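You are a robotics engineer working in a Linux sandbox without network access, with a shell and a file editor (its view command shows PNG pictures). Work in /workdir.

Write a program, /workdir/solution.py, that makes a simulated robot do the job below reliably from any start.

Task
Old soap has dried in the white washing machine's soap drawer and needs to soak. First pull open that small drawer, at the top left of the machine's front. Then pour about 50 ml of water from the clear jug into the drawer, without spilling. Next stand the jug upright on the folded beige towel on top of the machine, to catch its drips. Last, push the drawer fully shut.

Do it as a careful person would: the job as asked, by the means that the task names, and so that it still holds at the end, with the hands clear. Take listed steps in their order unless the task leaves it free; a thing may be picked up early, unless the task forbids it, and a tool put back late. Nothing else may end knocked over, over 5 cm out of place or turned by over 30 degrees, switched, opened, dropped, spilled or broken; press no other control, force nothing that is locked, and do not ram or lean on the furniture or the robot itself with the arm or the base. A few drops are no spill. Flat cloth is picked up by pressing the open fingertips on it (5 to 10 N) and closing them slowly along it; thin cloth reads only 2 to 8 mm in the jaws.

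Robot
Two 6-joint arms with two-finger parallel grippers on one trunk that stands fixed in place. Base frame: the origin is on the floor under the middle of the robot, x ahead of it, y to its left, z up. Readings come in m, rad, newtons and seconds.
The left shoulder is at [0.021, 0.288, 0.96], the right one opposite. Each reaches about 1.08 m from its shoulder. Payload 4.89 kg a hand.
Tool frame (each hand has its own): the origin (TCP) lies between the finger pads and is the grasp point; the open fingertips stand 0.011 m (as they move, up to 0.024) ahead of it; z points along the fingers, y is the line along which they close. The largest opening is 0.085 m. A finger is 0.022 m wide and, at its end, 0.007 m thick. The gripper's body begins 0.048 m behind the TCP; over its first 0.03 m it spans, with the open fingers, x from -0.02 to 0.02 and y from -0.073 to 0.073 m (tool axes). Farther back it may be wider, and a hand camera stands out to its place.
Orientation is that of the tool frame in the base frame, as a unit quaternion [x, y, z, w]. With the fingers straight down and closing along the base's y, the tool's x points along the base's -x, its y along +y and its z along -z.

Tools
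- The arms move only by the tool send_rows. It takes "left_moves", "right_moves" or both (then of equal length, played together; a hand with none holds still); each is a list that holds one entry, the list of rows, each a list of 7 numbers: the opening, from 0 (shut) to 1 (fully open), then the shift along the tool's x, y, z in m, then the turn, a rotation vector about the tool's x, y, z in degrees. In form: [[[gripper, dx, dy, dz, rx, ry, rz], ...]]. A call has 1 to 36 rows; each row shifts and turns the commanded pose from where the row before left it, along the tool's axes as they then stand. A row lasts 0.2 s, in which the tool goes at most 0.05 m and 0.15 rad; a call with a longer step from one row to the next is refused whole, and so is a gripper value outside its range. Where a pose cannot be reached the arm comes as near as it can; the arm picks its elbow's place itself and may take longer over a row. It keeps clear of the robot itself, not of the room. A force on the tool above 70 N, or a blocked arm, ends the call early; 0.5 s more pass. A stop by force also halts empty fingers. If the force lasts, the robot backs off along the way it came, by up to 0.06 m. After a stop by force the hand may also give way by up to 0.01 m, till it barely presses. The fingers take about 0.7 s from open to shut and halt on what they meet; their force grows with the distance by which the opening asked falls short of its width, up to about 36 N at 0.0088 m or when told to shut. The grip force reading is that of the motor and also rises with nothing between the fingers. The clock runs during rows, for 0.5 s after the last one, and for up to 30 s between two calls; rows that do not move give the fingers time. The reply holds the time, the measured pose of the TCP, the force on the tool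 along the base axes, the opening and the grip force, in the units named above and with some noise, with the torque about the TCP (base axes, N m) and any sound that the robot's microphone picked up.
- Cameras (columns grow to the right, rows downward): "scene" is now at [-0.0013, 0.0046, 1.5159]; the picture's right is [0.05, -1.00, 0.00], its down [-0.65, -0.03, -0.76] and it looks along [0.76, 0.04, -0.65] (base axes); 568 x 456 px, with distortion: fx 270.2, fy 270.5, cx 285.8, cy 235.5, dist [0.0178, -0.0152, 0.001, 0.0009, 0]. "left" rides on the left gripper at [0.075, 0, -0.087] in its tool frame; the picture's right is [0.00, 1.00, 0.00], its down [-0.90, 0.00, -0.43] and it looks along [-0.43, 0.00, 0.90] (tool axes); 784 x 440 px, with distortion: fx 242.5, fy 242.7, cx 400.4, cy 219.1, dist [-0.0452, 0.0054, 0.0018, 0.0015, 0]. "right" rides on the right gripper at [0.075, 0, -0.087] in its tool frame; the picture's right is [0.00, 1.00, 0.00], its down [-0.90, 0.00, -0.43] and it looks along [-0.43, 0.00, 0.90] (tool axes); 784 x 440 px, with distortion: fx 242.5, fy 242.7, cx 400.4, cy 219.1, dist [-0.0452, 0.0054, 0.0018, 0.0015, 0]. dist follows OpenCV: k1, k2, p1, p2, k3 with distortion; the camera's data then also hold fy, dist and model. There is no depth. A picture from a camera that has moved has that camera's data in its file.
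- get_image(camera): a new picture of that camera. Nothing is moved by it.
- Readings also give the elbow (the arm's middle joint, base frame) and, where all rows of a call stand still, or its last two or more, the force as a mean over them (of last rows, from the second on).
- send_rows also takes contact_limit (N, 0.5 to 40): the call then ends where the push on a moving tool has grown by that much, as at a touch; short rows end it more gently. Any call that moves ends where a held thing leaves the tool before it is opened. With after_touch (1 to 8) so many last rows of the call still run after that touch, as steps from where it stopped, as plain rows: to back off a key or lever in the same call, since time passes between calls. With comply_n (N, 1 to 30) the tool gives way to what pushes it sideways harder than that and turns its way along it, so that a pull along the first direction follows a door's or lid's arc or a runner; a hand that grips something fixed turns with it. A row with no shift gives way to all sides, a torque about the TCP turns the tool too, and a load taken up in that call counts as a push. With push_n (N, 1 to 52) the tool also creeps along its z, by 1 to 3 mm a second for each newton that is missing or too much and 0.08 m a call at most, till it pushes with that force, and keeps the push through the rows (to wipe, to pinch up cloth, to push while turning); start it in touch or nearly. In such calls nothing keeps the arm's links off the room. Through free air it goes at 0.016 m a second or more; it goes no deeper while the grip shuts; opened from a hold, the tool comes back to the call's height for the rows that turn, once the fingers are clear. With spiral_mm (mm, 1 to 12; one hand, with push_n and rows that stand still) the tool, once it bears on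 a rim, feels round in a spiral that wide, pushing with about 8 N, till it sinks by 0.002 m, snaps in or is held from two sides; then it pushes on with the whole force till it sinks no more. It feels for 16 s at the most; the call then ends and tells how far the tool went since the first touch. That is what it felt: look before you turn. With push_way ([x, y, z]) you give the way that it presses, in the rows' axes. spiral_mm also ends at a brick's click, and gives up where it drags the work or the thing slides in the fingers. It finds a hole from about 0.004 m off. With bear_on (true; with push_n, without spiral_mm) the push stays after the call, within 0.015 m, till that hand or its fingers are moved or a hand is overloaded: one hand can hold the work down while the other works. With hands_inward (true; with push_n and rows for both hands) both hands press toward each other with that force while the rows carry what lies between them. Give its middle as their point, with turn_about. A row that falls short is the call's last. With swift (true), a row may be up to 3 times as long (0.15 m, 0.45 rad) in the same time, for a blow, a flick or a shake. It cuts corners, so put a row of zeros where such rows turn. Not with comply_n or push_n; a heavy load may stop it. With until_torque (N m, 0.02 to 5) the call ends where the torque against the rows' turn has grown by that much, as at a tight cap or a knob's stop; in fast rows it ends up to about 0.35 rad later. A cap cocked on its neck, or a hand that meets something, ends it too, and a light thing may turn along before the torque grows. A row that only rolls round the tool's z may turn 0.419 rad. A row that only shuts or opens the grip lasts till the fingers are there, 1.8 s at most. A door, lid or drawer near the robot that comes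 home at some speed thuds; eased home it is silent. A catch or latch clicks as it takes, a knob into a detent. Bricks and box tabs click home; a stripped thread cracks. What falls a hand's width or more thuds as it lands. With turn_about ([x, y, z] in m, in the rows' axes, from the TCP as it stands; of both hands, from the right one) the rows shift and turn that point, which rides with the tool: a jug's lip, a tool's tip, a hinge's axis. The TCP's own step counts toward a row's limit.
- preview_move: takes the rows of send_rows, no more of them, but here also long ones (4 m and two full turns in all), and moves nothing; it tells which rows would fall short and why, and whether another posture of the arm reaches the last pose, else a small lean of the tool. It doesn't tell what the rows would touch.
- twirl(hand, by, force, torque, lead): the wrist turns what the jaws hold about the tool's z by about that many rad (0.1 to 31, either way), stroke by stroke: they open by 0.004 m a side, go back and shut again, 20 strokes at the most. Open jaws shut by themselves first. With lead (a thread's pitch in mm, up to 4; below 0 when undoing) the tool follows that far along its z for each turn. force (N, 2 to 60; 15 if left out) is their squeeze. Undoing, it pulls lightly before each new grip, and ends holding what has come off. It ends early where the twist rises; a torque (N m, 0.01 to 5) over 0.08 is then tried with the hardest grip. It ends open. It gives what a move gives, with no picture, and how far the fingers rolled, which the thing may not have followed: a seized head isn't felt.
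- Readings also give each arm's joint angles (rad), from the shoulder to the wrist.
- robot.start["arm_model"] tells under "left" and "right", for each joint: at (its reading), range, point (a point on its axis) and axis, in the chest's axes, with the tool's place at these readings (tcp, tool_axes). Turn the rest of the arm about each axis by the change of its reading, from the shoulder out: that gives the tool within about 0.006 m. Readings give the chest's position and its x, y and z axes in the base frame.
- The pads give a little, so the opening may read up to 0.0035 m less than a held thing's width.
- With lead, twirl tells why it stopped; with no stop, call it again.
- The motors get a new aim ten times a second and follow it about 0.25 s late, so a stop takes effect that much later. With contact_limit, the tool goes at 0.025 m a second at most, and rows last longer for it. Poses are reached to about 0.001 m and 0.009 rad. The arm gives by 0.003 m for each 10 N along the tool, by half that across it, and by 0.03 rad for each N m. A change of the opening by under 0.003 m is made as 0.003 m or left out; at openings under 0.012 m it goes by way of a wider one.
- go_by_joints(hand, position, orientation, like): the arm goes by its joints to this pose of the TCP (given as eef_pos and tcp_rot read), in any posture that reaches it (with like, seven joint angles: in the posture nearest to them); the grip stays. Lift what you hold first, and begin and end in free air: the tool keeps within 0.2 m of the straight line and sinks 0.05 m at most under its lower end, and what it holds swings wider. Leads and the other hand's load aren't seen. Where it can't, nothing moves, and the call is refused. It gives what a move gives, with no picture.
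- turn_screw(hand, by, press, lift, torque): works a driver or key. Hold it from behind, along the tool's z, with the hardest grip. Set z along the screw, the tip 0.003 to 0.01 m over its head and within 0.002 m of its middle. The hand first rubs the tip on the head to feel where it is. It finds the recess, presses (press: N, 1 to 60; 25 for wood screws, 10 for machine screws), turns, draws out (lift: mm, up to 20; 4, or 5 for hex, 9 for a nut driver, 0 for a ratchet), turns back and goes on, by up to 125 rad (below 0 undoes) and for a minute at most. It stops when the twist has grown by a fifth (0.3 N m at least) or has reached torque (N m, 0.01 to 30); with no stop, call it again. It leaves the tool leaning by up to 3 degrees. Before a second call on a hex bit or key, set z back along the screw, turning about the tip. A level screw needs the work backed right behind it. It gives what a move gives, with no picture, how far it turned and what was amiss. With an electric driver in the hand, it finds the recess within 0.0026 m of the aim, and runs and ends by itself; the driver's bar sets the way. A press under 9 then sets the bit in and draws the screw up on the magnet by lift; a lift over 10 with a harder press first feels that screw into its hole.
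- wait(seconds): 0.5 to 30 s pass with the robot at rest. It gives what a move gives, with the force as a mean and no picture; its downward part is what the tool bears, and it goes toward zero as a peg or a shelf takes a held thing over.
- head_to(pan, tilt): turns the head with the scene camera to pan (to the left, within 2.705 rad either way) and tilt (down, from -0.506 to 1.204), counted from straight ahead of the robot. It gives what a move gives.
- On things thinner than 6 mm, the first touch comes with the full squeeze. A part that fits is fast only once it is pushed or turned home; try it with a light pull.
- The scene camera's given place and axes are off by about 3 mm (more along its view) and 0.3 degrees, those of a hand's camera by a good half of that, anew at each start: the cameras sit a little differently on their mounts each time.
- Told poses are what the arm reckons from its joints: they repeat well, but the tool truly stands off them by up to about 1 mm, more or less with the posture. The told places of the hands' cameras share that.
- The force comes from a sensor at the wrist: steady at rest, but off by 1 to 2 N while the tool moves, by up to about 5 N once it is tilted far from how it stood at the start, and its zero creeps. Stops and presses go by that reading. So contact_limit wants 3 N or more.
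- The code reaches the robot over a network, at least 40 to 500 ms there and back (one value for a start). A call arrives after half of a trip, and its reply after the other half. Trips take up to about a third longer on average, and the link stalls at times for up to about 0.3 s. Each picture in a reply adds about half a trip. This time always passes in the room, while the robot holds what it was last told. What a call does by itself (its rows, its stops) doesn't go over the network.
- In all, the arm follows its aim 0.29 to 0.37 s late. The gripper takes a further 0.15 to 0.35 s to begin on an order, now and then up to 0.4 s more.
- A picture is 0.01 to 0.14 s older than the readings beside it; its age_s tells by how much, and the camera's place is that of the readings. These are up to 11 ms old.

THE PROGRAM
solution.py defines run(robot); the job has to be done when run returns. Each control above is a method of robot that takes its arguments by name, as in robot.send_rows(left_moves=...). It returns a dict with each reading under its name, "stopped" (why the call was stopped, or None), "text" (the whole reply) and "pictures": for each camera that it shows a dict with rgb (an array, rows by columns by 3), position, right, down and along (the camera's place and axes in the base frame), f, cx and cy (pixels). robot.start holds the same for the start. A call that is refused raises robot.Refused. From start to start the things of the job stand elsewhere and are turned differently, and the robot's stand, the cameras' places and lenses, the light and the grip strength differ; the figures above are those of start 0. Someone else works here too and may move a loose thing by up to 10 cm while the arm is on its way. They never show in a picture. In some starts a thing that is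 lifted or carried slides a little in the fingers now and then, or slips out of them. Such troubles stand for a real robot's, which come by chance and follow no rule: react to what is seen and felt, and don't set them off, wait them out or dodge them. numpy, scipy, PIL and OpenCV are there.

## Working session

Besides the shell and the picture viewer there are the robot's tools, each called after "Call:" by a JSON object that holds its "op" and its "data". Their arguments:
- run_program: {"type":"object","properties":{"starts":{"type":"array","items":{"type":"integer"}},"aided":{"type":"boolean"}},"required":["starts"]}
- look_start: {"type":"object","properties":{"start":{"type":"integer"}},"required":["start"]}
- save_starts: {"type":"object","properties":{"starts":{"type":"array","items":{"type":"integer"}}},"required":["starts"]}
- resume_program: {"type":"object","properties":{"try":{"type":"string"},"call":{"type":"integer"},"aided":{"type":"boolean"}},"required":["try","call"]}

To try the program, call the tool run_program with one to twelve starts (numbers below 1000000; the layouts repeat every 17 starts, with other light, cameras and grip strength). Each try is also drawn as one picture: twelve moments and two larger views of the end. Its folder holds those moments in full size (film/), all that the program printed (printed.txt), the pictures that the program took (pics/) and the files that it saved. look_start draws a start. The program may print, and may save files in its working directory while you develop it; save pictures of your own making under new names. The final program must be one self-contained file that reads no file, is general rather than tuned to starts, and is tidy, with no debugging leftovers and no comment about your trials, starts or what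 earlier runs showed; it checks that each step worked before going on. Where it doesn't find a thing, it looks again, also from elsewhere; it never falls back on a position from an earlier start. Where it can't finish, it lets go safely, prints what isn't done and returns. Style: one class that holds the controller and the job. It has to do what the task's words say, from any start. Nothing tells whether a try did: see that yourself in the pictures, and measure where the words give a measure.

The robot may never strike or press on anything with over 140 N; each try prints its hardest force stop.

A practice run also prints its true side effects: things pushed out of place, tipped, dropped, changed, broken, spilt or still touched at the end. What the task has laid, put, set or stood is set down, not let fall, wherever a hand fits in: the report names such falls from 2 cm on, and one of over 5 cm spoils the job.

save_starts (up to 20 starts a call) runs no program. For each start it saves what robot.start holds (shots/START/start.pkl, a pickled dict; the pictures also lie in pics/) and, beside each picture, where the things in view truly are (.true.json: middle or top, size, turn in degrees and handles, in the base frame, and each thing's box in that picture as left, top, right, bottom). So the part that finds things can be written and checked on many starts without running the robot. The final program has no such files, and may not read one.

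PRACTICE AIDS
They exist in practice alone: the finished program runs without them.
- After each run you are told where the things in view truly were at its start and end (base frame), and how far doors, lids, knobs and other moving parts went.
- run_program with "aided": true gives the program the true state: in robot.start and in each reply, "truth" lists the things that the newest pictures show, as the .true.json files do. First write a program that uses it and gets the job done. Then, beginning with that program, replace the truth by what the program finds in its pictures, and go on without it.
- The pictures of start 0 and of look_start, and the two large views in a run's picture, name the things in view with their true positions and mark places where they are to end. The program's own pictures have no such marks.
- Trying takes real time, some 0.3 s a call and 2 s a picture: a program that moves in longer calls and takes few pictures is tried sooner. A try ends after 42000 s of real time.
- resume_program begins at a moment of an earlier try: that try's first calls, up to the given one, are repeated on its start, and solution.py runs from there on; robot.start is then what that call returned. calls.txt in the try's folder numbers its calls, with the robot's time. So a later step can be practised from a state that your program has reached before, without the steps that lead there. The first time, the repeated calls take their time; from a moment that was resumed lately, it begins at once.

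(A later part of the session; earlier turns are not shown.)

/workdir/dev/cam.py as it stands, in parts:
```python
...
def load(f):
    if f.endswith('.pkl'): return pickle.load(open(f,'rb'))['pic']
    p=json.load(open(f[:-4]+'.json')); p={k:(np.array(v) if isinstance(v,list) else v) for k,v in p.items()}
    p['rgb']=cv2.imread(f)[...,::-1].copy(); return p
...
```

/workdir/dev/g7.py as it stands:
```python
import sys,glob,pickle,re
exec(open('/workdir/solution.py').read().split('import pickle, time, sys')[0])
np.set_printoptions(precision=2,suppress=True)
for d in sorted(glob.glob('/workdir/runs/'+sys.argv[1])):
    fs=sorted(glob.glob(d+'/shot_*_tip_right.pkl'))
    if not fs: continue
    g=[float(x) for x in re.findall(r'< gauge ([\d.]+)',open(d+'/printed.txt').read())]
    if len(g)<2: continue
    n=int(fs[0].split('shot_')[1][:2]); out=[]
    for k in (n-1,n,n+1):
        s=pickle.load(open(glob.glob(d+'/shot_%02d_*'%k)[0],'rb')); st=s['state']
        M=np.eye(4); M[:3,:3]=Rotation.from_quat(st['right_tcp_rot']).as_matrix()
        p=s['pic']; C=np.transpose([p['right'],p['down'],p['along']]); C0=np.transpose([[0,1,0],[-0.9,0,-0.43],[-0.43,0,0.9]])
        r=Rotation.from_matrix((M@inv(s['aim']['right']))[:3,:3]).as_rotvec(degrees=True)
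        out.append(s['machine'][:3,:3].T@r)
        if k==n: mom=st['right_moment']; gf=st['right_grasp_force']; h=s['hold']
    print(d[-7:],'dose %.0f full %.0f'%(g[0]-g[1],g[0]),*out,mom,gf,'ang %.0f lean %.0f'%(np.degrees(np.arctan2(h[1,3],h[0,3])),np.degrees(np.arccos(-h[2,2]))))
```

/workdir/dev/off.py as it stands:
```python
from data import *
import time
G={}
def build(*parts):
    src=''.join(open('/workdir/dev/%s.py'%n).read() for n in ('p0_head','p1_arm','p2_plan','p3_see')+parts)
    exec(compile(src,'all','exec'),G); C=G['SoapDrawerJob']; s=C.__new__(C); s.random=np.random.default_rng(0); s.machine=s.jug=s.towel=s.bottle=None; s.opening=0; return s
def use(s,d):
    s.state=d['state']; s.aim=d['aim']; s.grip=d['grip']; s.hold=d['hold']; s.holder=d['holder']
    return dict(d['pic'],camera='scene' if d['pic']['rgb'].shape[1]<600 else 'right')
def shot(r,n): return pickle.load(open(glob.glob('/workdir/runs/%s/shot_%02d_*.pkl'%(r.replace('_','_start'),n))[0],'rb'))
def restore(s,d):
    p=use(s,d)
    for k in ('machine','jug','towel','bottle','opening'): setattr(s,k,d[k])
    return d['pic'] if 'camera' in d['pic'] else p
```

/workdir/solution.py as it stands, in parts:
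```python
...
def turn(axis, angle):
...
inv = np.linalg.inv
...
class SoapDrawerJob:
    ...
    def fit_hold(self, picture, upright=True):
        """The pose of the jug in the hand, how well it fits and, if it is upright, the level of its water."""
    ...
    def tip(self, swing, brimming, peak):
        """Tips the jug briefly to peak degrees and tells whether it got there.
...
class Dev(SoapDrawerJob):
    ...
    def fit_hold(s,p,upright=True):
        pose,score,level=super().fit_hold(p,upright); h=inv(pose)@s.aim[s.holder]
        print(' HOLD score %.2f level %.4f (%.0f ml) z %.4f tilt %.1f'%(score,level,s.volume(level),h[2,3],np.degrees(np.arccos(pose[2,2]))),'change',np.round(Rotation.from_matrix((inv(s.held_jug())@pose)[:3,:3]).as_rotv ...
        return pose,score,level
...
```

Call:
{"op": "run_program", "data": {"starts": [46,47,48,49,50,51]}}

```text
start 46: the program ran to its end; ended at 298 s after 136 calls; force stops 0; side effects: none; picture: runs/020_start46/film.png
truly, at the start (base frame, m): washing machine soap drawer middle [0.837, 0.133, 0.77], slid to 0.0 (shut 0.0, open 0.2); water jug middle [0.955, 0.102, 0.93], turned 64.0 degrees; folded hand towel middle [0.907, -0.181, 0.878], turned -7.0 degrees; microwave power dial middle [0.559, 0.689, 1.045], turned to 180.0 degrees (shut 0.0, open 180.0); microwave timer dial middle [0.559, 0.689, 0.948], turned to -0.0 degrees (shut 0.0, open 300.0); microwave door middle [0.327, 0.693, 0.992], turned to 0.0 degrees (shut 0.0, open 100.0)
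truly, at the end (base frame, m): washing machine soap drawer middle [0.837, 0.133, 0.77], slid to 0.0 (shut 0.0, open 0.2); water jug middle [0.891, -0.184, 0.974], turned 45.0 degrees; folded hand towel middle [0.907, -0.181, 0.872], turned -7.0 degrees; microwave timer dial middle [0.559, 0.689, 0.948], turned to -0.0 degrees (shut 0.0, open 300.0)
truly, parts that move: washing machine soap drawer slides from 0 (shut) to 200 (open) mm: 0 at the start, 0 to 180.8 on the way, 0 at the end; microwave power dial turns from 0 (shut) to 180 (open) degrees: 180 at the start, 180 to 180 on the way, 180 at the end; microwave timer dial turns from 0 (shut) to 300 (open) degrees: -0 at the start, -0 to -0 on the way, -0 at the end; microwave door turns from 0 (shut) to 100 (open) degrees: 0 at the start, 0 to 0 on the way, 0 at the end; washing machine start button slides from 0 (shut) to 2 (open) mm: -0 at the start, -0 to -0 on the way, -0 at the end; washing machine power button slides from 0 (shut) to 2 (open) mm: -0 at the start, -0 to -0 on the way, -0 at the end; washing machine program dial turns from 0 (shut) to 315 (open) degrees: -0 at the start, -0 to -0 on the way, -0 at the end; washing machine door turns from 0 (shut) to 130 (open) degrees: 0 at the start, 0 to 0 on the way, 0 at the end
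851   
 shot 30 standsontowel scene
 TOWEL True (array([ 0.1369, -0.3201,  0.85  ]), None)
< stands_on_towel True
> shut_drawer
  r t270.2 w7416 n24 [-0.2106  0.      0.8656] F [-0.7, -1.1, -0.3] w 0.0   
  r t272.2 w7526 n5 [-0.1841  0.0001  0.8061] F [-1.2, -0.2, -0.2] w 0.0   
  r t281.2 w7982 n35 [-0.0103 -0.      0.8057] F [-1.7, -0.2, -0.4] w 0.0   
  r t284.4 w8111 n18 [ 0.0028 -0.      0.8053] F [-3.0, -0.1, 0.3] w 0.0 {'contact_limit': 15} stopped in row 12 (right hand): the force on the tool changed by as mu 
  r t285.8 w8166 n2 [-0.0044  0.0003  0.8066] F [-0.3, -0.9, -0.7] w 0.0   
  r t287.4 w8229 n3 [-0.0603  0.0001  0.8647] F [-1.3, 0.0, -1.2] w 0.0   
  r t289.5 w8359 n5 [-0.1143 -0.0301  1.0263] F [-1.0, -0.3, -0.9] w 0.0847   
 shot 31 viewdrawer right
 OPENING 0.000 None
> let_go
> put_aside
  l t291.2 w8496 n1 [-0.3238  0.4622  1.2808] F [0.1, -0.7, -0.5] w 0.0385   
  r t297.6 w8965 n22 [-0.4423 -0.6295  1.2806] F [-0.1, 0.5, -0.4] w 0.0847   
 shot 32 run scene
                                                                                                                                                                                                                                                                                                                                                                                                                                                                                                                                                                                                                                                                                                                                                                                                                                                                                                                                                                                                                                                                                                                                                                                                                                                                                                                                                                                                                                                          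                                                                                                  .

start 47: the program ran to its end; ended at 191 s after 108 calls; force stops 0; side effects: none; picture: runs/020_start47/film.png
truly, at the start (base frame, m): washing machine soap drawer middle [0.715, 0.084, 0.77], slid to 0.0 (shut 0.0, open 0.2); water jug middle [0.737, 0.13, 0.93], turned 15.0 degrees; folded hand towel middle [0.815, -0.165, 0.878], turned -104.0 degrees
truly, at the end (base frame, m): washing machine soap drawer middle [0.715, 0.084, 0.77], slid to 0.0 (shut 0.0, open 0.2); water jug middle [0.785, -0.158, 0.974], turned -25.0 degrees; folded hand towel middle [0.815, -0.165, 0.872], turned -104.0 degrees; microwave power dial middle [0.503, 0.668, 1.045], turned to 180.0 degrees (shut 0.0, open 180.0); microwave door middle [0.274, 0.698, 0.992], turned to 0.0 degrees (shut 0.0, open 100.0); microwave timer dial middle [0.503, 0.668, 0.948], turned to -0.0 degrees (shut 0.0, open 300.0); aired towel middle [0.748, 0.683, 1.188], its own corners [[0.749, 0.549, 1.076], [0.761, 0.812, 1.079], [0.751, 0.807, 1.081], [0.743, 0.555, 1.084]], 7% lying open
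truly, parts that move: washing machine soap drawer slides from 0 (shut) to 200 (open) mm: 0 at the start, 0 to 180.9 on the way, 0 at the end; microwave power dial turns from 0 (shut) to 180 (open) degrees: 180 at the start, 180 to 180 on the way, 180 at the end; microwave door turns from 0 (shut) to 100 (open) degrees: 0 at the start, 0 to 0 on the way, 0 at the end; microwave timer dial turns from 0 (shut) to 300 (open) degrees: -0 at the start, -0 to -0 on the way, -0 at the end; washing machine power button slides from 0 (shut) to 2 (open) mm: -0 at the start, -0 to -0 on the way, -0 at the end; washing machine start button slides from 0 (shut) to 2 (open) mm: -0 at the start, -0 to -0 on the way, -0 at the end; washing machine program dial turns from 0 (shut) to 315 (open) degrees: -0 at the start, -0 to -0 on the way, -0 at the end; washing machine door turns from 0 (shut) to 130 (open) degrees: 0 at the start, 0 to 0 on the way, 0 at the end
0.7] w 0.0851   
 shot 24 standsontowel scene
 TOWEL True (array([ 0.1944, -0.2535,  0.85  ]), None)
< stands_on_towel True
> shut_drawer
  r t167.6 w6030 n24 [-0.2105 -0.0005  0.8652] F [-0.9, 0.0, -2.3] w 0.0   
  r t169.2 w6179 n5 [-0.1837  0.      0.8056] F [-0.3, 0.2, -2.4] w 0.0   
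  r t177.6 w6900 n35 [-0.0098 -0.0004  0.8054] F [-1.7, 0.9, -1.9] w 0.0   
  r t180.6 w7168 n18 [0.0032 0.0002 0.805 ] F [-1.6, 0.4, -2.2] w 0.0 {'contact_limit': 15} stopped in row 12 (right hand): the force on the tool changed by as mu 
  r t181.6 w7240 n2 [-0.004  -0.0007  0.8064] F [-0.4, 0.3, -2.7] w 0.0   
  r t182.9 w7328 n3 [-0.0607 -0.0002  0.8658] F [-0.4, 0.7, -3.0] w 0.0   
  r t184.6 w7417 n5 [-0.1137 -0.0304  1.0271] F [-0.3, 0.3, -2.3] w 0.0851   
 shot 25 viewdrawer right
 OPENING 0.000 None
> let_go
> put_aside
  l t185.5 w7465 n1 [-0.257   0.4567  1.2794] F [0.0, -0.3, 0.1] w 0.0851   
  r t191.1 w7759 n20 [-0.2418 -0.6424  1.2807] F [0.1, 0.0, -0.6] w 0.0851   
 shot 26 run scene
                                                                                                                                                                                                                                                                                                                                                                                                                                                                                                                                                                                                                                                                                                                                                                                                                                                                                                                                                                                                                                                                                                                                                                                                                                                                                                                                                                                                                                                                                                                                                            .

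start 48: the program ran to its end; ended at 215 s after 100 calls; force stops 0; side effects: none; picture: runs/020_start48/film.png
truly, at the start (base frame, m): washing machine soap drawer middle [0.726, 0.156, 0.77], slid to 0.0 (shut 0.0, open 0.2); water jug middle [0.74, 0.142, 0.93], turned -167.0 degrees; folded hand towel middle [0.805, -0.083, 0.878], turned -172.0 degrees; microwave power dial middle [0.478, 0.725, 1.045], turned to 180.0 degrees (shut 0.0, open 180.0); aired towel middle [0.721, 0.756, 1.188], its own corners [[0.73, 0.623, 1.076], [0.726, 0.885, 1.079], [0.716, 0.88, 1.081], [0.724, 0.628, 1.084]], 7% lying open
truly, at the end (base frame, m): washing machine soap drawer middle [0.726, 0.156, 0.77], slid to -0.0 (shut 0.0, open 0.2); water jug middle [0.826, -0.064, 0.975], turned -138.0 degrees; folded hand towel middle [0.805, -0.083, 0.873], turned -172.0 degrees; microwave power dial middle [0.478, 0.725, 1.045], turned to 180.0 degrees (shut 0.0, open 180.0); microwave door middle [0.247, 0.741, 0.992], turned to 0.0 degrees (shut 0.0, open 100.0); microwave timer dial middle [0.478, 0.725, 0.948], turned to -0.0 degrees (shut 0.0, open 300.0); aired towel middle [0.721, 0.756, 1.188], its own corners [[0.73, 0.623, 1.076], [0.726, 0.885, 1.079], [0.716, 0.88, 1.081], [0.724, 0.628, 1.084]], 7% lying open
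truly, parts that move: washing machine soap drawer slides from 0 (shut) to 200 (open) mm: 0 at the start, 0 to 180.2 on the way, -0 at the end; microwave power dial turns from 0 (shut) to 180 (open) degrees: 180 at the start, 180 to 180 on the way, 180 at the end; microwave door turns from 0 (shut) to 100 (open) degrees: 0 at the start, 0 to 0 on the way, 0 at the end; microwave timer dial turns from 0 (shut) to 300 (open) degrees: -0 at the start, -0 to -0 on the way, -0 at the end; washing machine start button slides from 0 (shut) to 2 (open) mm: -0 at the start, -0 to -0 on the way, -0 at the end; washing machine power button slides from 0 (shut) to 2 (open) mm: -0 at the start, -0 to -0 on the way, -0 at the end; washing machine program dial turns from 0 (shut) to 315 (open) degrees: -0 at the start, -0 to -0 on the way, -0 at the end; washing machine door turns from 0 (shut) to 130 (open) degrees: 0 at the start, 0 to 0 on the way, 0 at the end
] w 0.0853   
 shot 23 standsontowel scene
 TOWEL True (array([ 0.1649, -0.2414,  0.85  ]), None)
< stands_on_towel True
> shut_drawer
  r t187.4 w7181 n25 [-0.2095  0.0004  0.8663] F [0.3, -1.8, -0.9] w 0.0   
  r t189.3 w7314 n5 [-0.1839  0.0004  0.8058] F [-0.6, -1.5, -1.1] w 0.0   
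  r t198.4 w7812 n35 [-0.0099  0.0004  0.8049] F [-1.5, -2.2, -1.4] w 0.0   
  r t201.7 w7977 n18 [0.003  0.0002 0.8055] F [-1.7, -1.8, -1.4] w 0.0 {'contact_limit': 15} stopped in row 12 (right hand): the force on the tool changed by as mu 
  r t203.1 w8029 n2 [-0.0044 -0.0001  0.8052] F [0.2, -2.0, -1.3] w 0.0   
  r t204.6 w8090 n3 [-0.0611 -0.0003  0.865 ] F [0.1, -1.4, -1.7] w 0.0   
  r t206.6 w8170 n5 [-0.1152 -0.0303  1.0267] F [0.1, -0.9, -1.5] w 0.0853   
 shot 24 viewdrawer right
 OPENING 0.000 None
> let_go
> put_aside
  l t208.3 w8238 n1 [-0.2417  0.4115  1.2793] F [0.3, -0.3, 0.0] w 0.0853   
  r t214.6 w8731 n22 [-0.2937 -0.687   1.2797] F [0.5, 0.6, -0.1] w 0.0853   
 shot 25 run scene
                                                                                                                                                                                                                                                                                                                                                                                                                                                                                                                                                                                                                                                                                                                                                                                                                                                                                                                                                                                                                                                                                                                                                                                                                                                                                                                                                                                                                                                                                                                                                            .

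start 49: the program ran to its end; ended at 221 s after 104 calls; force stops 0; side effects: none; picture: runs/020_start49/film.png
truly, at the start (base frame, m): washing machine soap drawer middle [0.673, 0.181, 0.77], slid to 0.0 (shut 0.0, open 0.2); water jug middle [0.775, 0.051, 0.93], turned -146.0 degrees; folded hand towel middle [0.75, -0.169, 0.878], turned -177.0 degrees
truly, at the end (base frame, m): washing machine soap drawer middle [0.673, 0.181, 0.77], slid to 0.0 (shut 0.0, open 0.2); water jug middle [0.758, -0.156, 0.976], turned -149.0 degrees; folded hand towel middle [0.75, -0.169, 0.873], turned -177.0 degrees; microwave power dial middle [0.422, 0.749, 1.045], turned to 180.0 degrees (shut 0.0, open 180.0); microwave timer dial middle [0.422, 0.749, 0.948], turned to -0.0 degrees (shut 0.0, open 300.0); aired towel middle [0.666, 0.782, 1.188], its own corners [[0.675, 0.648, 1.076], [0.669, 0.911, 1.079], [0.659, 0.905, 1.081], [0.669, 0.654, 1.084]], 7% lying open; microwave door middle [0.191, 0.764, 0.992], turned to 0.0 degrees (shut 0.0, open 100.0)
truly, parts that move: washing machine soap drawer slides from 0 (shut) to 200 (open) mm: 0 at the start, 0 to 180.5 on the way, 0 at the end; microwave power dial turns from 0 (shut) to 180 (open) degrees: 180 at the start, 180 to 180 on the way, 180 at the end; microwave timer dial turns from 0 (shut) to 300 (open) degrees: -0 at the start, -0 to -0 on the way, -0 at the end; microwave door turns from 0 (shut) to 100 (open) degrees: 0 at the start, 0 to 0 on the way, 0 at the end; washing machine program dial turns from 0 (shut) to 315 (open) degrees: -0 at the start, -0 to -0 on the way, -0 at the end; tumble dryer water tank slides from 0 (shut) to 200 (open) mm: 0 at the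 start, 0 to 0 on the way, 0 at the end; washing machine power button slides from 0 (shut) to 2 (open) mm: -0 at the start, -0 to -0 on the way, -0 at the end; washing machine door turns from 0 (shut) to 130 (open) degrees: 0 at the start, 0 to 0 on the way, 0 at the end
2, -0.8] w 0.0852   
 shot 24 standsontowel scene
 TOWEL True (array([ 0.148 , -0.3568,  0.85  ]), None)
< stands_on_towel True
> shut_drawer
  r t194.1 w7147 n26 [-0.2113 -0.0002  0.8666] F [-0.9, -0.8, 1.1] w 0.0   
  r t196.0 w7286 n5 [-0.1848  0.      0.8064] F [-0.2, -0.6, 1.0] w 0.0   
  r t204.9 w7775 n35 [-0.0109  0.0001  0.8052] F [-2.3, 0.3, 0.6] w 0.0   
  r t208.1 w7937 n18 [0.003  0.0002 0.8054] F [-3.3, -2.0, 0.6] w 0.0 {'contact_limit': 15} stopped in row 12 (right hand): the force on the tool changed by as mu 
  r t209.4 w8002 n2 [-0.0044  0.0001  0.8062] F [-0.1, 0.2, 0.8] w 0.0   
  r t211.0 w8065 n3 [-0.0606 -0.0002  0.8658] F [0.1, 0.1, 0.9] w 0.0   
  r t213.0 w8148 n5 [-0.1143 -0.0299  1.0277] F [-0.4, -0.3, 0.7] w 0.0852   
 shot 25 viewdrawer right
 OPENING 0.000 None
> let_go
> put_aside
  l t214.6 w8216 n1 [-0.186   0.3853  1.2797] F [0.3, -0.2, 0.6] w 0.0852   
  r t221.0 w8655 n22 [-0.2512 -0.7115  1.2797] F [0.2, 0.3, -0.2] w 0.0852   
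 shot 26 run scene
                                                                                                                                                                                                                                                                                                                                                                                                                                                                                                                                                                                                                                                                                                                                                                                                                                                                                                                                                                                                                                                                                                                                                                                                                                                                                                                                                                                                                                                                                                                                                            .

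start 50: the program ran to its end; ended at 252 s after 107 calls; force stops 0; side effects: none; picture: runs/020_start50/film.png
truly, at the start (base frame, m): washing machine soap drawer middle [0.726, 0.157, 0.77], slid to 0.0 (shut 0.0, open 0.2); water jug middle [0.814, 0.149, 0.93], turned 43.0 degrees; folded hand towel middle [0.81, -0.144, 0.878], turned 122.0 degrees; microwave power dial middle [0.46, 0.718, 1.045], turned to 180.0 degrees (shut 0.0, open 180.0); microwave timer dial middle [0.46, 0.718, 0.948], turned to -0.0 degrees (shut 0.0, open 300.0); washing machine program dial middle [0.65, -0.031, 0.776], turned to -0.0 degrees (shut 0.0, open 315.0)
truly, at the end (base frame, m): washing machine soap drawer middle [0.726, 0.157, 0.77], slid to -0.0 (shut 0.0, open 0.2); water jug middle [0.786, -0.143, 0.973], turned -5.0 degrees; folded hand towel middle [0.81, -0.144, 0.871], turned 122.0 degrees; microwave power dial middle [0.46, 0.718, 1.045], turned to 180.0 degrees (shut 0.0, open 180.0); microwave door middle [0.229, 0.727, 0.992], turned to 0.0 degrees (shut 0.0, open 100.0); microwave timer dial middle [0.46, 0.718, 0.948], turned to -0.0 degrees (shut 0.0, open 300.0); aired towel middle [0.703, 0.756, 1.188], its own corners [[0.715, 0.623, 1.076], [0.703, 0.886, 1.079], [0.693, 0.88, 1.081], [0.709, 0.629, 1.084]], 7% lying open
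truly, parts that move: washing machine soap drawer slides from 0 (shut) to 200 (open) mm: 0 at the start, 0 to 180.9 on the way, -0 at the end; microwave power dial turns from 0 (shut) to 180 (open) degrees: 180 at the start, 180 to 180 on the way, 180 at the end; microwave timer dial turns from 0 (shut) to 300 (open) degrees: -0 at the start, -0 to -0 on the way, -0 at the end; washing machine program dial turns from 0 (shut) to 315 (open) degrees: -0 at the start, -0 to -0 on the way, -0 at the end; microwave door turns from 0 (shut) to 100 (open) degrees: 0 at the start, 0 to 0 on the way, 0 at the end; washing machine start button slides from 0 (shut) to 2 (open) mm: -0 at the start, -0 to -0 on the way, -0 at the end; washing machine power button slides from 0 (shut) to 2 (open) mm: -0 at the start, -0 to -0 on the way, -0 at the end; washing machine door turns from 0 (shut) to 130 (open) degrees: 0 at the start, 0 to 0 on the way, 0 at the end
0.1844 -0.      0.8059] F [-1.4, -0.6, 0.7] w 0.0   
  r t228.9 w8232 n35 [-0.0098  0.0001  0.8052] F [-2.1, 0.6, 1.2] w 0.0   
  r t232.1 w8415 n18 [ 0.0013 -0.0001  0.8058] F [-1.2, -0.2, 0.4] w 0.0 {'contact_limit': 15} stopped in row 11 (right hand): the force on the tool changed by as mu 
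  r t233.5 w8525 n2 [-0.0051  0.      0.8056] F [-0.6, 0.2, 0.8] w 0.0   
  r t236.8 w8811 n16 [0.0031 0.0004 0.8058] F [-2.3, 0.0, 1.2] w 0.0 {'contact_limit': 25} stopped in row 11 (right hand): the force on the tool changed by as mu 
  r t238.3 w8916 n2 [-0.0047 -0.0008  0.8058] F [-0.7, 0.6, 1.1] w 0.0   
  r t240.8 w9051 n3 [-0.0601  0.0004  0.8652] F [-0.5, -0.3, 0.4] w 0.0   
  r t243.0 w9134 n5 [-0.1148 -0.0295  1.0271] F [-1.0, 0.3, 1.1] w 0.0853   
 shot 25 viewdrawer right
 OPENING 0.000 None
> let_go
> put_aside
  l t245.0 w9210 n1 [-0.2291  0.4186  1.2795] F [0.9, 1.0, 0.4] w 0.0853   
  r t251.6 w9513 n22 [-0.3164 -0.6768  1.2799] F [0.4, -0.2, 0.2] w 0.0853   
 shot 26 run scene
                                                                                                                                                                                                                                                                                                                                                                                                                                                                                                                                                                                                                                                                                                                                                                                                                                                                                                                                                                                                                                                                                                                                                                                                                                                                                                                                                                                                                                                                                                                                                            .

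start 51: the program ran to its end; ended at 212 s after 103 calls; force stops 0; side effects: none; picture: runs/020_start51/film.png
truly, at the start (base frame, m): washing machine soap drawer middle [0.687, 0.063, 0.77], slid to 0.0 (shut 0.0, open 0.2); water jug middle [0.739, 0.032, 0.93], turned -85.0 degrees; folded hand towel middle [0.75, -0.25, 0.878], turned -150.0 degrees; microwave power dial middle [0.517, 0.66, 1.045], turned to 180.0 degrees (shut 0.0, open 180.0)
truly, at the end (base frame, m): washing machine soap drawer middle [0.687, 0.063, 0.77], slid to 0.0 (shut 0.0, open 0.2); water jug middle [0.77, -0.243, 0.974], turned -155.0 degrees; folded hand towel middle [0.75, -0.25, 0.872], turned -150.0 degrees; microwave power dial middle [0.517, 0.66, 1.045], turned to 180.0 degrees (shut 0.0, open 180.0); microwave door middle [0.291, 0.707, 0.992], turned to 0.0 degrees (shut 0.0, open 100.0); microwave timer dial middle [0.517, 0.66, 0.948], turned to -0.0 degrees (shut 0.0, open 300.0); aired towel middle [0.763, 0.658, 1.188], its own corners [[0.753, 0.525, 1.076], [0.784, 0.786, 1.079], [0.774, 0.781, 1.081], [0.748, 0.531, 1.084]], 7% lying open
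truly, parts that move: washing machine soap drawer slides from 0 (shut) to 200 (open) mm: 0 at the start, 0 to 181 on the way, 0 at the end; microwave power dial turns from 0 (shut) to 180 (open) degrees: 180 at the start, 180 to 180 on the way, 180 at the end; microwave door turns from 0 (shut) to 100 (open) degrees: 0 at the start, 0 to 0 on the way, 0 at the end; microwave timer dial turns from 0 (shut) to 300 (open) degrees: -0 at the start, -0 to -0 on the way, -0 at the end; washing machine power button slides from 0 (shut) to 2 (open) mm: -0 at the start, -0 to -0 on the way, -0 at the end; washing machine start button slides from 0 (shut) to 2 (open) mm: -0 at the start, -0 to -0 on the way, -0 at the end; washing machine program dial turns from 0 (shut) to 315 (open) degrees: -0 at the start, -0 to -0 on the way, -0 at the end; washing machine door turns from 0 (shut) to 130 (open) degrees: 0 at the start, 0 to 0 on the way, 0 at the end
-0.1] w 0.0852   
 shot 24 standsontowel scene
 TOWEL True (array([ 0.1893, -0.3137,  0.85  ]), None)
< stands_on_towel True
> shut_drawer
  r t185.5 w6789 n24 [-0.2114 -0.0003  0.8671] F [0.8, -0.1, -0.4] w 0.0   
  r t187.4 w6894 n5 [-0.1853  0.0003  0.8067] F [0.7, 0.1, -0.6] w 0.0   
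  r t196.2 w7526 n35 [-0.011   0.0002  0.8057] F [-0.6, 0.2, -0.5] w 0.0   
  r t199.7 w7712 n19 [0.0032 0.0005 0.8059] F [-0.7, 0.3, -0.6] w 0.0 {'contact_limit': 15} stopped in row 14 (right hand): the force on the tool changed by as mu 
  r t200.9 w7778 n2 [-0.0044 -0.0006  0.8059] F [1.4, 0.3, -0.7] w 0.0   
  r t202.4 w7858 n3 [-0.06   -0.0004  0.8657] F [0.8, -0.2, -0.8] w 0.0   
  r t204.4 w7950 n5 [-0.1149 -0.0306  1.0275] F [0.7, -0.1, -0.8] w 0.0852   
 shot 25 viewdrawer right
 OPENING 0.000 None
> let_go
> put_aside
  l t205.8 w8023 n1 [-0.2639  0.4528  1.2801] F [0.1, -0.3, 0.2] w 0.0852   
  r t211.6 w8249 n20 [-0.1664 -0.6418  1.2795] F [0.8, -0.3, -0.5] w 0.0852   
 shot 26 run scene
                                                                                                                                                                                                                                                                                                                                                                                                                                                                                                                                                                                                                                                                                                                                                                                                                                                                                                                                                                                                                                                                                                                                                                                                                                                                                                                                                                                                                                                                                                                                                            .
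```

```bash
cd /workdir/runs; ls -d 02*; for n in 46 47 48 49 50 51; do echo == $n; grep -E "Poured|Not done|could not|^< |^> tip|^> fetch|^> after_slip|^> put_aside" 020_start$n/printed.txt | sed -E 's/([0-9]+\.[0-9])[0-9]+/\1/' | tr '\n' ';'; echo; grep -c "contact_limit': 3.5} stopped" 020_start$n/printed.txt; grep -E "^ JUG" 020_start$n/printed.txt | awk '{printf "%s ",$2}'; echo; grep -E "^ HOLD" 020_start$n/printed.txt | awk '{printf "%s/%s ",$3,$9}'; echo; done; tail -n 5 /workdir/solution.py | cut -c1-100
```

```text
020_start46
020_start47
020_start48
020_start49
020_start50
020_start51
== 46
> fetch;< take True;> put_aside;< take True;< bring_over_drawer 0;< gauge 495.0;< bring_over_drawer 0;> tip 0 59.8 65.0;< tip True;< gauge 446.2;Poured about 49 ml.;< hover_over_towel True;< stands_on_towel True;> put_aside;
0
0.71 0.66 0.63 0.68 0.75 0.77 0.74 0.76 0.68 0.73 
0.52/0.1393 0.68/0.1394 0.61/0.1367 0.48/0.1373 0.52/0.1375 0.52/0.1379 0.52/0.1378 0.53/0.1378 0.57/0.1375 0.49/0.1377 0.51/0.1376 0.50/0.1376 0.58/0.1412 
== 47
< take True;< bring_over_drawer 0;< gauge 501.7;< bring_over_drawer 0;> tip 0 59.5 64.8;< tip True;< gauge 458.5;Poured about 43 ml.;< hover_over_towel True;< stands_on_towel True;> put_aside;
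0
0.77 0.85 0.79 0.69 0.66 0.60 
0.60/0.1359 0.54/0.1372 0.61/0.1370 0.61/0.1369 0.60/0.1372 0.62/0.1371 0.58/0.1376 0.53/0.1389 0.54/0.1389 0.53/0.1389 0.57/0.1375 
== 48
< take True;< bring_over_drawer 20;< gauge 431.1;< bring_over_drawer 20;> tip 20 62.5 67.8;< tip True;< gauge 380.4;Poured about 51 ml.;< hover_over_towel True;< stands_on_towel True;> put_aside;
0
0.81 0.87 0.68 0.68 0.69 0.62 
0.70/0.1343 0.63/0.1347 0.63/0.1348 0.62/0.1347 0.62/0.1347 0.62/0.1355 0.59/0.1350 0.59/0.1350 0.59/0.1349 0.75/0.1345 
== 49
< take True;< bring_over_drawer 0;< gauge 442.5;< bring_over_drawer 0;> tip 0 62.1 67.3;< tip True;< gauge 369.3;Poured about 73 ml.;< hover_over_towel True;< stands_on_towel True;> put_aside;
0
0.81 0.74 0.65 0.77 0.64 0.72 
0.73/0.1380 0.53/0.1399 0.54/0.1399 0.54/0.1400 0.54/0.1400 0.66/0.1420 0.49/0.1457 0.53/0.1454 0.51/0.1455 0.53/0.1455 0.67/0.1551 
== 50
< take True;< bring_over_drawer 10;< gauge 515.9;< bring_over_drawer 10;> tip 10 58.9 64.1;< tip True;< gauge 470.5;Poured about 45 ml.;< hover_over_towel True;< stands_on_towel True;> put_aside;
0
0.79 0.67 0.77 0.70 0.73 0.77 
0.51/0.1363 0.61/0.1374 0.62/0.1371 0.61/0.1370 0.61/0.1371 0.60/0.1372 0.62/0.1372 0.60/0.1374 0.59/0.1375 0.60/0.1376 0.68/0.1371 
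== 51
< take True;< bring_over_drawer 0;< gauge 562.2;< bring_over_drawer 0;> tip 0 56.7 62.1;< tip True;< gauge 512.1;Poured about 50 ml.;< hover_over_towel True;< stands_on_towel True;> put_aside;
0
0.80 0.81 0.74 0.84 0.76 0.77 
0.64/0.1340 0.60/0.1343 0.58/0.1343 0.58/0.1342 0.58/0.1348 0.58/0.1342 0.62/0.1347 0.61/0.1344 0.59/0.1345 0.60/0.1344 0.64/0.1339 
        return r
    setattr(Dev,name,f)
for n in 'survey find_jug open_drawer pull_by_grip pull_by_wall shut_drawer take set_down after_slip
def run(robot):
    d=Dev(robot); d.run(); d.look('scene'); print(' '*1500+'.')
```

```bash
cd /workdir/runs; awk '/> take/{f=1} /> stands_on/{f=0} f' 020_start49/printed.txt | sed 's/true tilt None//' | cut -c1-170; cd ..; OMP_NUM_THREADS=1 python3 dev/g7.py '020*'; cat dev/g2.py; cat dev/g6.py
```

```text
> take
  r t64.7 w232 n2 [ 0.1566 -0.0973  1.0594] F [0.0, -0.8, 0.7] w 0.0389   
 shot 8 jugstillthere right
 JUG 0.65 [ 0.1761 -0.1497  0.8504] err 
  r t66.4 w239 n1 [ 0.1606 -0.0968  1.0452] F [-0.3, -0.5, 0.9] w 0.0389   
  r t69.9 w249 n2 [ 0.1754 -0.0978  0.9875] F [0.3, -0.4, 0.8] w 0.0389 {'contact_limit': 3.5}  
 shot 9 jugstillthere right
 JUG 0.77 [ 0.1766 -0.1503  0.8498] err 
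  r t71.6 w256 n1 [ 0.1765 -0.0982  0.9872] F [-0.1, -0.2, 0.8] w 0.0389   
  weight -0.83 (-0.83) grip 0.1
  r t75.4 w269 n5 [ 0.1764 -0.0983  0.9873] F [0.1, 0.1, 1.7] w 0.0053   
  r t77.1 w278 n4 [ 0.1761 -0.0982  1.0052] F [0.6, -0.6, -5.2] w 0.0056   
  weight 5.42 (6.25) grip 25.2
 shot 10 checkhold right
 HOLD score 0.73 level 0.0677 (439 ml) z 0.1380 tilt 5.7 change [ 1.3 -5.5  0.1] foot [ 0.1821 -0.1413  0.8637] 
< take True
  r t93.9 w361 n20 [-0.0573  0.0466  1.0083] F [0.9, -0.5, -5.6] w 0.0048 {'contact_limit': 3.5}  
  weight 5.63 (6.46) grip 24.0
 shot 11 checkhold right
 HOLD score 0.53 level 0.0680 (442 ml) z 0.1399 tilt 2.2 change [-1.7 -1.5 -0. ] foot [-0.0512 -0.0082  0.8689] 
< bring_over_drawer 0
> gauge
 shot 12 gauge right
 HOLD score 0.54 level 0.0683 (444 ml) z 0.1399 tilt 2.1 change [-0.   0.2  0. ] foot [-0.0518 -0.0081  0.869 ] 
 shot 13 gauge right
 HOLD score 0.54 level 0.0681 (442 ml) z 0.1400 tilt 2.2 change [ 0.  -0.1  0. ] foot [-0.0513 -0.0083  0.8689] 
 shot 14 gauge right
 HOLD score 0.54 level 0.0680 (442 ml) z 0.1400 tilt 2.2 change [-0. -0.  0.] foot [-0.0512 -0.0083  0.8688] 
< gauge 442.5904694506306
> bring_over_drawer
< bring_over_drawer 0
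> tip 0 62.1 67.3
  r t114.0 w457 n22 [-0.0574  0.1391  0.9374] F [0.7, 0.2, -4.2] w 0.0036 {'contact_limit': 10}  
 shot 15 checkhold right
 HOLD score 0.66 level 0.0935 (627 ml) z 0.1420 tilt 50.5 change [-4.6 -0.3 -0.1] foot [-0.0487  0.2142  0.8061] 
  r t117.0 w513 n5 [-0.0566  0.1377  0.9132] F [1.5, -0.2, -4.4] w 0.0036 {'contact_limit': 6}  
  r t126.3 w1383 n17 [-0.0566  0.0471  1.012 ] F [-0.2, -0.4, -5.1] w 0.0029   
  weight 5.28 (6.11) grip 21.2
< tip True
> gauge
 shot 16 gauge right
 HOLD score 0.49 level 0.0594 (380 ml) z 0.1457 tilt 4.8 change [-1.8 -4.4  0. ] foot [-0.0443 -0.0045  0.8659] 
 shot 17 gauge right
 HOLD score 0.53 level 0.0577 (368 ml) z 0.1454 tilt 5.1 change [-0.2 -0.3 -0. ] foot [-0.0431 -0.0044  0.8663] 
 shot 18 gauge right
 HOLD score 0.51 level 0.0579 (369 ml) z 0.1455 tilt 5.2 change [ 0.  -0.1  0. ] foot [-0.043  -0.0044  0.8662] 
 shot 19 gauge right
 HOLD score 0.53 level 0.0581 (371 ml) z 0.1455 tilt 5.2 change [-0.  0.  0.] foot [-0.0431 -0.0044  0.8662] 
< gauge 369.35365956413165
Poured about 73 ml.
> hover_over_towel
  r t160.4 w3929 n31 [ 0.1502 -0.3042  1.0681] F [0.4, -0.1, -5.7] w 0.0029 {'contact_limit': 3.5}  
  weight 5.67 (6.50) grip 21.4
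 shot 20 checkhold right
 HOLD score 0.67 level 0.0585 (374 ml) z 0.1551 tilt 0.2 change [-0.  -0.1  0. ] foot [ 0.1514 -0.3583  0.9132] 
 shot 21 hoverovertowel scene
 TOWEL True (array([ 0.1519, -0.3588,  0.85  ]), None)
< hover_over_towel True
> set_down
  weight 5.73 (6.56) grip 21.6
  r t166.6 w4542 n14 [ 0.1507 -0.3032  1.0611] F [0.2, 0.1, -5.1] w 0.0029 {'contact_limit': 3} stopped in row 6 (right hand): the force on the tool changed by as muc 
  weight 5.62 (6.45) grip 21.6
  r t169.0 w4814 n1 [ 0.1504 -0.3027  1.0609] F [-0.8, 1.2, -1.6] w 0.0029   
  weight 0.99 (1.82) grip 21.8
  r t173.2 w5255 n5 [ 0.1506 -0.3036  1.0608] F [0.0, -0.3, -0.8] w 0.0379   
  r t174.9 w5436 n4 [ 0.1501 -0.3015  1.1343] F [-0.2, -0.6, 0.2] w 0.0379   
from off import *
s=build('p5_job'); ims=[]
for a in sys.argv[1:]:
    r,n=a.split(':'); d=shot(r,int(n)); p=restore(s,d); e=shot(r,int(n)+1); pose=d['aim']['right']@inv(e['hold'])
    c=proj(p,apply(pose,[[0,0,0.13]]))[0]; im,o=zoom(p,c,150,150,2); raw=im.copy()
    for path in s.jug_outline(p,pose): draw(im,p,path,k=2,o=o,dots=True)
    L=[l for l in open('/workdir/runs/%s/printed.txt'%r.replace('_','_start')).read().split(' shot ') if l.startswith('%d '%int(n))][0]; lv=float(re.search(r'level (\S+)',L).group(1))
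    draw(im,p,s.water_line(pose,lv),col=(0,0,255),k=2,o=o,dots=True); cv2.putText(im,a+' %.4f'%lv,(5,15),0,0.5,(255,0,0),1); ims.append(cv2.copyMakeBorder(im,0,600-im.shape[0],0,600-im.shape[1],0))
save('/tmp/z.png',ims,3)
from off import *
s=build('p5_job'); np.set_printoptions(precision=0,suppress=True,linewidth=200); rng=np.random.default_rng(0); NP=int(sys.argv[2])
for r in sorted(glob.glob('/workdir/runs/%s_*'%(sys.argv[3] if len(sys.argv)>3 else '01[34]')),key=num)[int(sys.argv[1])::2]:
    o=''; hold=None; cnt=0; bad=''
    for f in sorted(glob.glob(r+'/shot*')):
        tag=f.split('_')[-2]; d=pickle.load(open(f,'rb'))
        if tag=='run' and 'right' in f: tag='tip'
        if d['holder'] is None: hold=None
        cnt=cnt+1 if tag=='gauge' else 0
        if tag not in('gauge','checkhold','tip') or cnt>3: continue
        p=restore(s,d)
        if hold is not None: s.hold=hold
        pose,sc,lv=s.fit_hold(p,tag!='tip'); j=d['truth']['water jug']; new=inv(pose)@s.aim[s.holder]
        if tag!='tip' and sc>0.38: hold=new
        te=np.degrees(np.arccos(pose[2,2]))-j.get('tilt',0)
        o+=' %.1f'%(lv*1e3) if cnt>1 else ' %s(%.2f %+.1f)'%(tag[0],sc,te)+('%.1f'%(lv*1e3) if tag=='gauge' else '')
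        for k in range(NP if cnt<2 else 0):
            piv=turn(2,np.arctan2(new[1,3],new[0,3]))@shift(PINCH_RADIUS,0,new[2,3]); x=[rng.uniform(-12,12),rng.uniform(-2,4),rng.uniform(0,12)]
            s.hold=inv(pose@piv@turn(0,np.radians(x[0]))@turn(1,np.radians(x[1]))@shift(0,0,x[2]*1e-3)@inv(piv))@s.aim[s.holder]
            p2,s2,l2=s.fit_hold(p,tag!='tip'); e=np.degrees(Rotation.from_matrix((inv(pose)@p2)[:3,:3]).as_rotvec()[:2]); 
            if norm(e)>0.7 or s2<0.38: bad+='\n      %s%s %s err %.1f dl %.1f sc %.2f/%.2f'%(f.split('shot_')[1][:2],tag[0],np.array(x),norm(e),1e3*(l2-lv),s2,sc)
    print(num(r),o,bad,flush=True)
```

```bash
cd /workdir; cat > dev/g7.py <<'EOF'
import sys,glob,pickle,re
exec(open('/workdir/solution.py').read().split('import pickle, time, sys')[0])
np.set_printoptions(precision=2,suppress=True)
def dec(h):
    piv=turn(2,np.arctan2(h[1,3],h[0,3])); T=inv(piv)@h; up=inv(T)[:3,2]; side=np.sign(T[0,1])
    return '%5.1f %5.2f %5.1f'%(np.degrees(np.arctan2(-up[0],-up[2])),side*np.degrees(np.arcsin(up[1])),h[2,3]*1e3)
for d in sorted(glob.glob('/workdir/runs/'+sys.argv[1])):
    txt=open(d+'/printed.txt').read()
    g=[float(x) for x in re.findall(r'< gauge ([\d.]+)',txt)]
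    if len(g)<2: continue
    n=int(re.search(r'> tip.*?shot (\d+)',txt,re.S).group(1)); S=[pickle.load(open(glob.glob(d+'/shot_%02d_*'%k)[0],'rb')) for k in (n,n+1,n+3)]
    j=SoapDrawerJob.__new__(SoapDrawerJob); j.random=np.random.default_rng(0); j.aim=S[0]['aim']; j.hold=S[0]['hold']; j.holder='right'
    pose,sc,_=j.fit_hold(S[0]['pic'],False); hp=inv(pose)@j.aim['right']
    print(d[-2:],'dose %.0f full %.0f'%(g[0]-g[1],g[0]),'| pre',dec(S[0]['hold']),'| pause',dec(hp),'| post',dec(S[2]['hold']),'| w',[s['state']['right_width'] for s in S[:2]],S[0]['state']['right_grasp_force'])
EOF
OMP_NUM_THREADS=1 python3 dev/g7.py '019*' & OMP_NUM_THREADS=1 python3 dev/g7.py '020*' > /tmp/o2; wait; cat /tmp/o2
```

```text
34 dose 55 full 569 | pre  13.4 -0.79 134.5 | pause  13.7 -0.29 134.8 | post  13.7 -0.73 134.7 | w [0.0043, 0.0043] 42.0
35 dose 48 full 564 | pre  10.7 -5.30 138.0 | pause  10.3 -0.73 138.2 | post  10.4 -1.36 138.3 | w [0.0053, 0.0053] 25.0
36 dose 64 full 546 | pre  13.3 -0.76 130.6 | pause  13.4 -0.49 130.8 | post  12.7 -0.99 131.9 | w [0.0056, 0.0056] 32.0
37 dose 44 full 433 | pre  10.7 -4.84 137.2 | pause   9.8 -0.86 136.2 | post   9.5 -1.46 137.2 | w [0.0048, 0.0048] 24.7
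38 dose 45 full 432 | pre  11.3 -3.73 135.6 | pause   9.6 -0.67 135.4 | post   8.2 -4.90 135.4 | w [0.0044, 0.0048] 19.4
39 dose 42 full 491 | pre   9.6 -4.57 132.8 | pause   9.5 -0.79 132.5 | post   9.7 -0.85 133.3 | w [0.0053, 0.0053] 26.7
40 dose 46 full 518 | pre  13.6 -0.96 137.4 | pause   9.0 -0.55 138.9 | post   8.9 -0.60 140.0 | w [0.0035, 0.0035] 20.0
41 dose 52 full 472 | pre  13.2 -1.52 134.4 | pause  13.3 -0.38 134.3 | post  12.9 -1.36 135.1 | w [0.0047, 0.0047] 43.2
42 dose 48 full 565 | pre  13.9 -0.84 137.9 | pause  14.1 -0.75 136.5 | post  13.6 -1.28 137.6 | w [0.0044, 0.0044] 28.4
43 dose 49 full 416 | pre  23.0 -0.71 136.9 | pause  23.0 -0.22 137.0 | post  22.1 -1.02 137.3 | w [0.0072, 0.0072] 20.0
44 dose 48 full 492 | pre  20.7 -3.11 137.3 | pause  20.0 -0.46 136.7 | post  19.4 -1.16 136.4 | w [0.0063, 0.0059] 25.9
45 dose 29 full 458 | pre  24.1 -1.00 136.9 | pause  25.2 -0.43 139.7 | post  25.0 -1.29 145.5 | w [0.0064, 0.006] 22.2
46 dose 49 full 495 | pre   7.2 -4.20 137.8 | pause   6.9 -0.72 137.5 | post   5.8 -3.29 137.6 | w [0.0044, 0.0044] 25.3
47 dose 43 full 502 | pre  11.3 -7.05 137.1 | pause  10.9 -0.95 137.6 | post  10.2 -4.57 138.9 | w [0.0051, 0.0061] 19.4
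48 dose 51 full 431 | pre  22.4 -0.53 134.7 | pause  22.3 -0.58 135.5 | post  22.1 -0.70 135.0 | w [0.0064, 0.0064] 35.4
49 dose 73 full 443 | pre   7.7 -4.80 140.0 | pause   5.2 -0.98 142.0 | post   0.1 -1.60 145.4 | w [0.0036, 0.0029] 22.6
50 dose 45 full 516 | pre  19.8 -2.37 137.2 | pause  19.8 -0.60 137.2 | post  19.4 -0.94 137.5 | w [0.006, 0.006] 31.6
51 dose 50 full 562 | pre   9.3 -5.90 134.2 | pause   9.2 -0.96 134.7 | post   9.0 -1.70 134.5 | w [0.0048, 0.0048] 33.4
```

```bash
cd /workdir/dev; grep -E "^ HOLD|shot" ../runs/019_start36/printed.txt | sed 's/true tilt None//' | tail -n 19 | cut -c1-100 | paste - - | cut -c1-140; OMP_NUM_THREADS=1 python3 g2.py 019_36:13 019_36:17 020_49:10 020_49:13 020_49:18 020_49:20 && echo ok
```

```text
 shot 9 jugstillthere right	 shot 10 checkhold right
 HOLD score 0.71 level 0.0821 (544 ml) z 0.1306 tilt 0.7 change [ 0.2  0.8 -0. ] foot [ 0.1509 -0.14	 shot 11 checkhold right
 HOLD score 0.51 level 0.0825 (547 ml) z 0.1306 tilt 0.4 change [ 0.3  0.2 -0. ] foot [-0.0665 -0.00	 shot 12 gauge right
 HOLD score 0.55 level 0.0825 (546 ml) z 0.1306 tilt 0.5 change [ 0. -0.  0.] foot [-0.0665 -0.0075 	 shot 13 gauge right
 HOLD score 0.52 level 0.0825 (546 ml) z 0.1306 tilt 0.4 change [-0.  0.  0.] foot [-0.0665 -0.0075 	 shot 14 gauge right
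 HOLD score 0.54 level 0.0825 (547 ml) z 0.1306 tilt 0.4 change [-0.  0.  0.] foot [-0.0665 -0.0075 	 shot 15 tip right
 HOLD score 0.65 level 0.0816 (540 ml) z 0.1307 tilt 49.1 change [0.2 0.1 0. ] foot [-0.0835  0.2124	 shot 16 gauge right
 HOLD score 0.56 level 0.0736 (482 ml) z 0.1318 tilt 0.9 change [-0.5  0.5  0. ] foot [-0.0624 -0.00	 shot 17 gauge right
 HOLD score 0.56 level 0.0737 (483 ml) z 0.1319 tilt 0.9 change [-0. -0. -0.] foot [-0.0625 -0.0071 	 shot 18 gauge right
 HOLD score 0.56 level 0.0737 (483 ml) z 0.1318 tilt 0.9 change [-0. -0.  0.] foot [-0.0626 -0.007  	
ok
```

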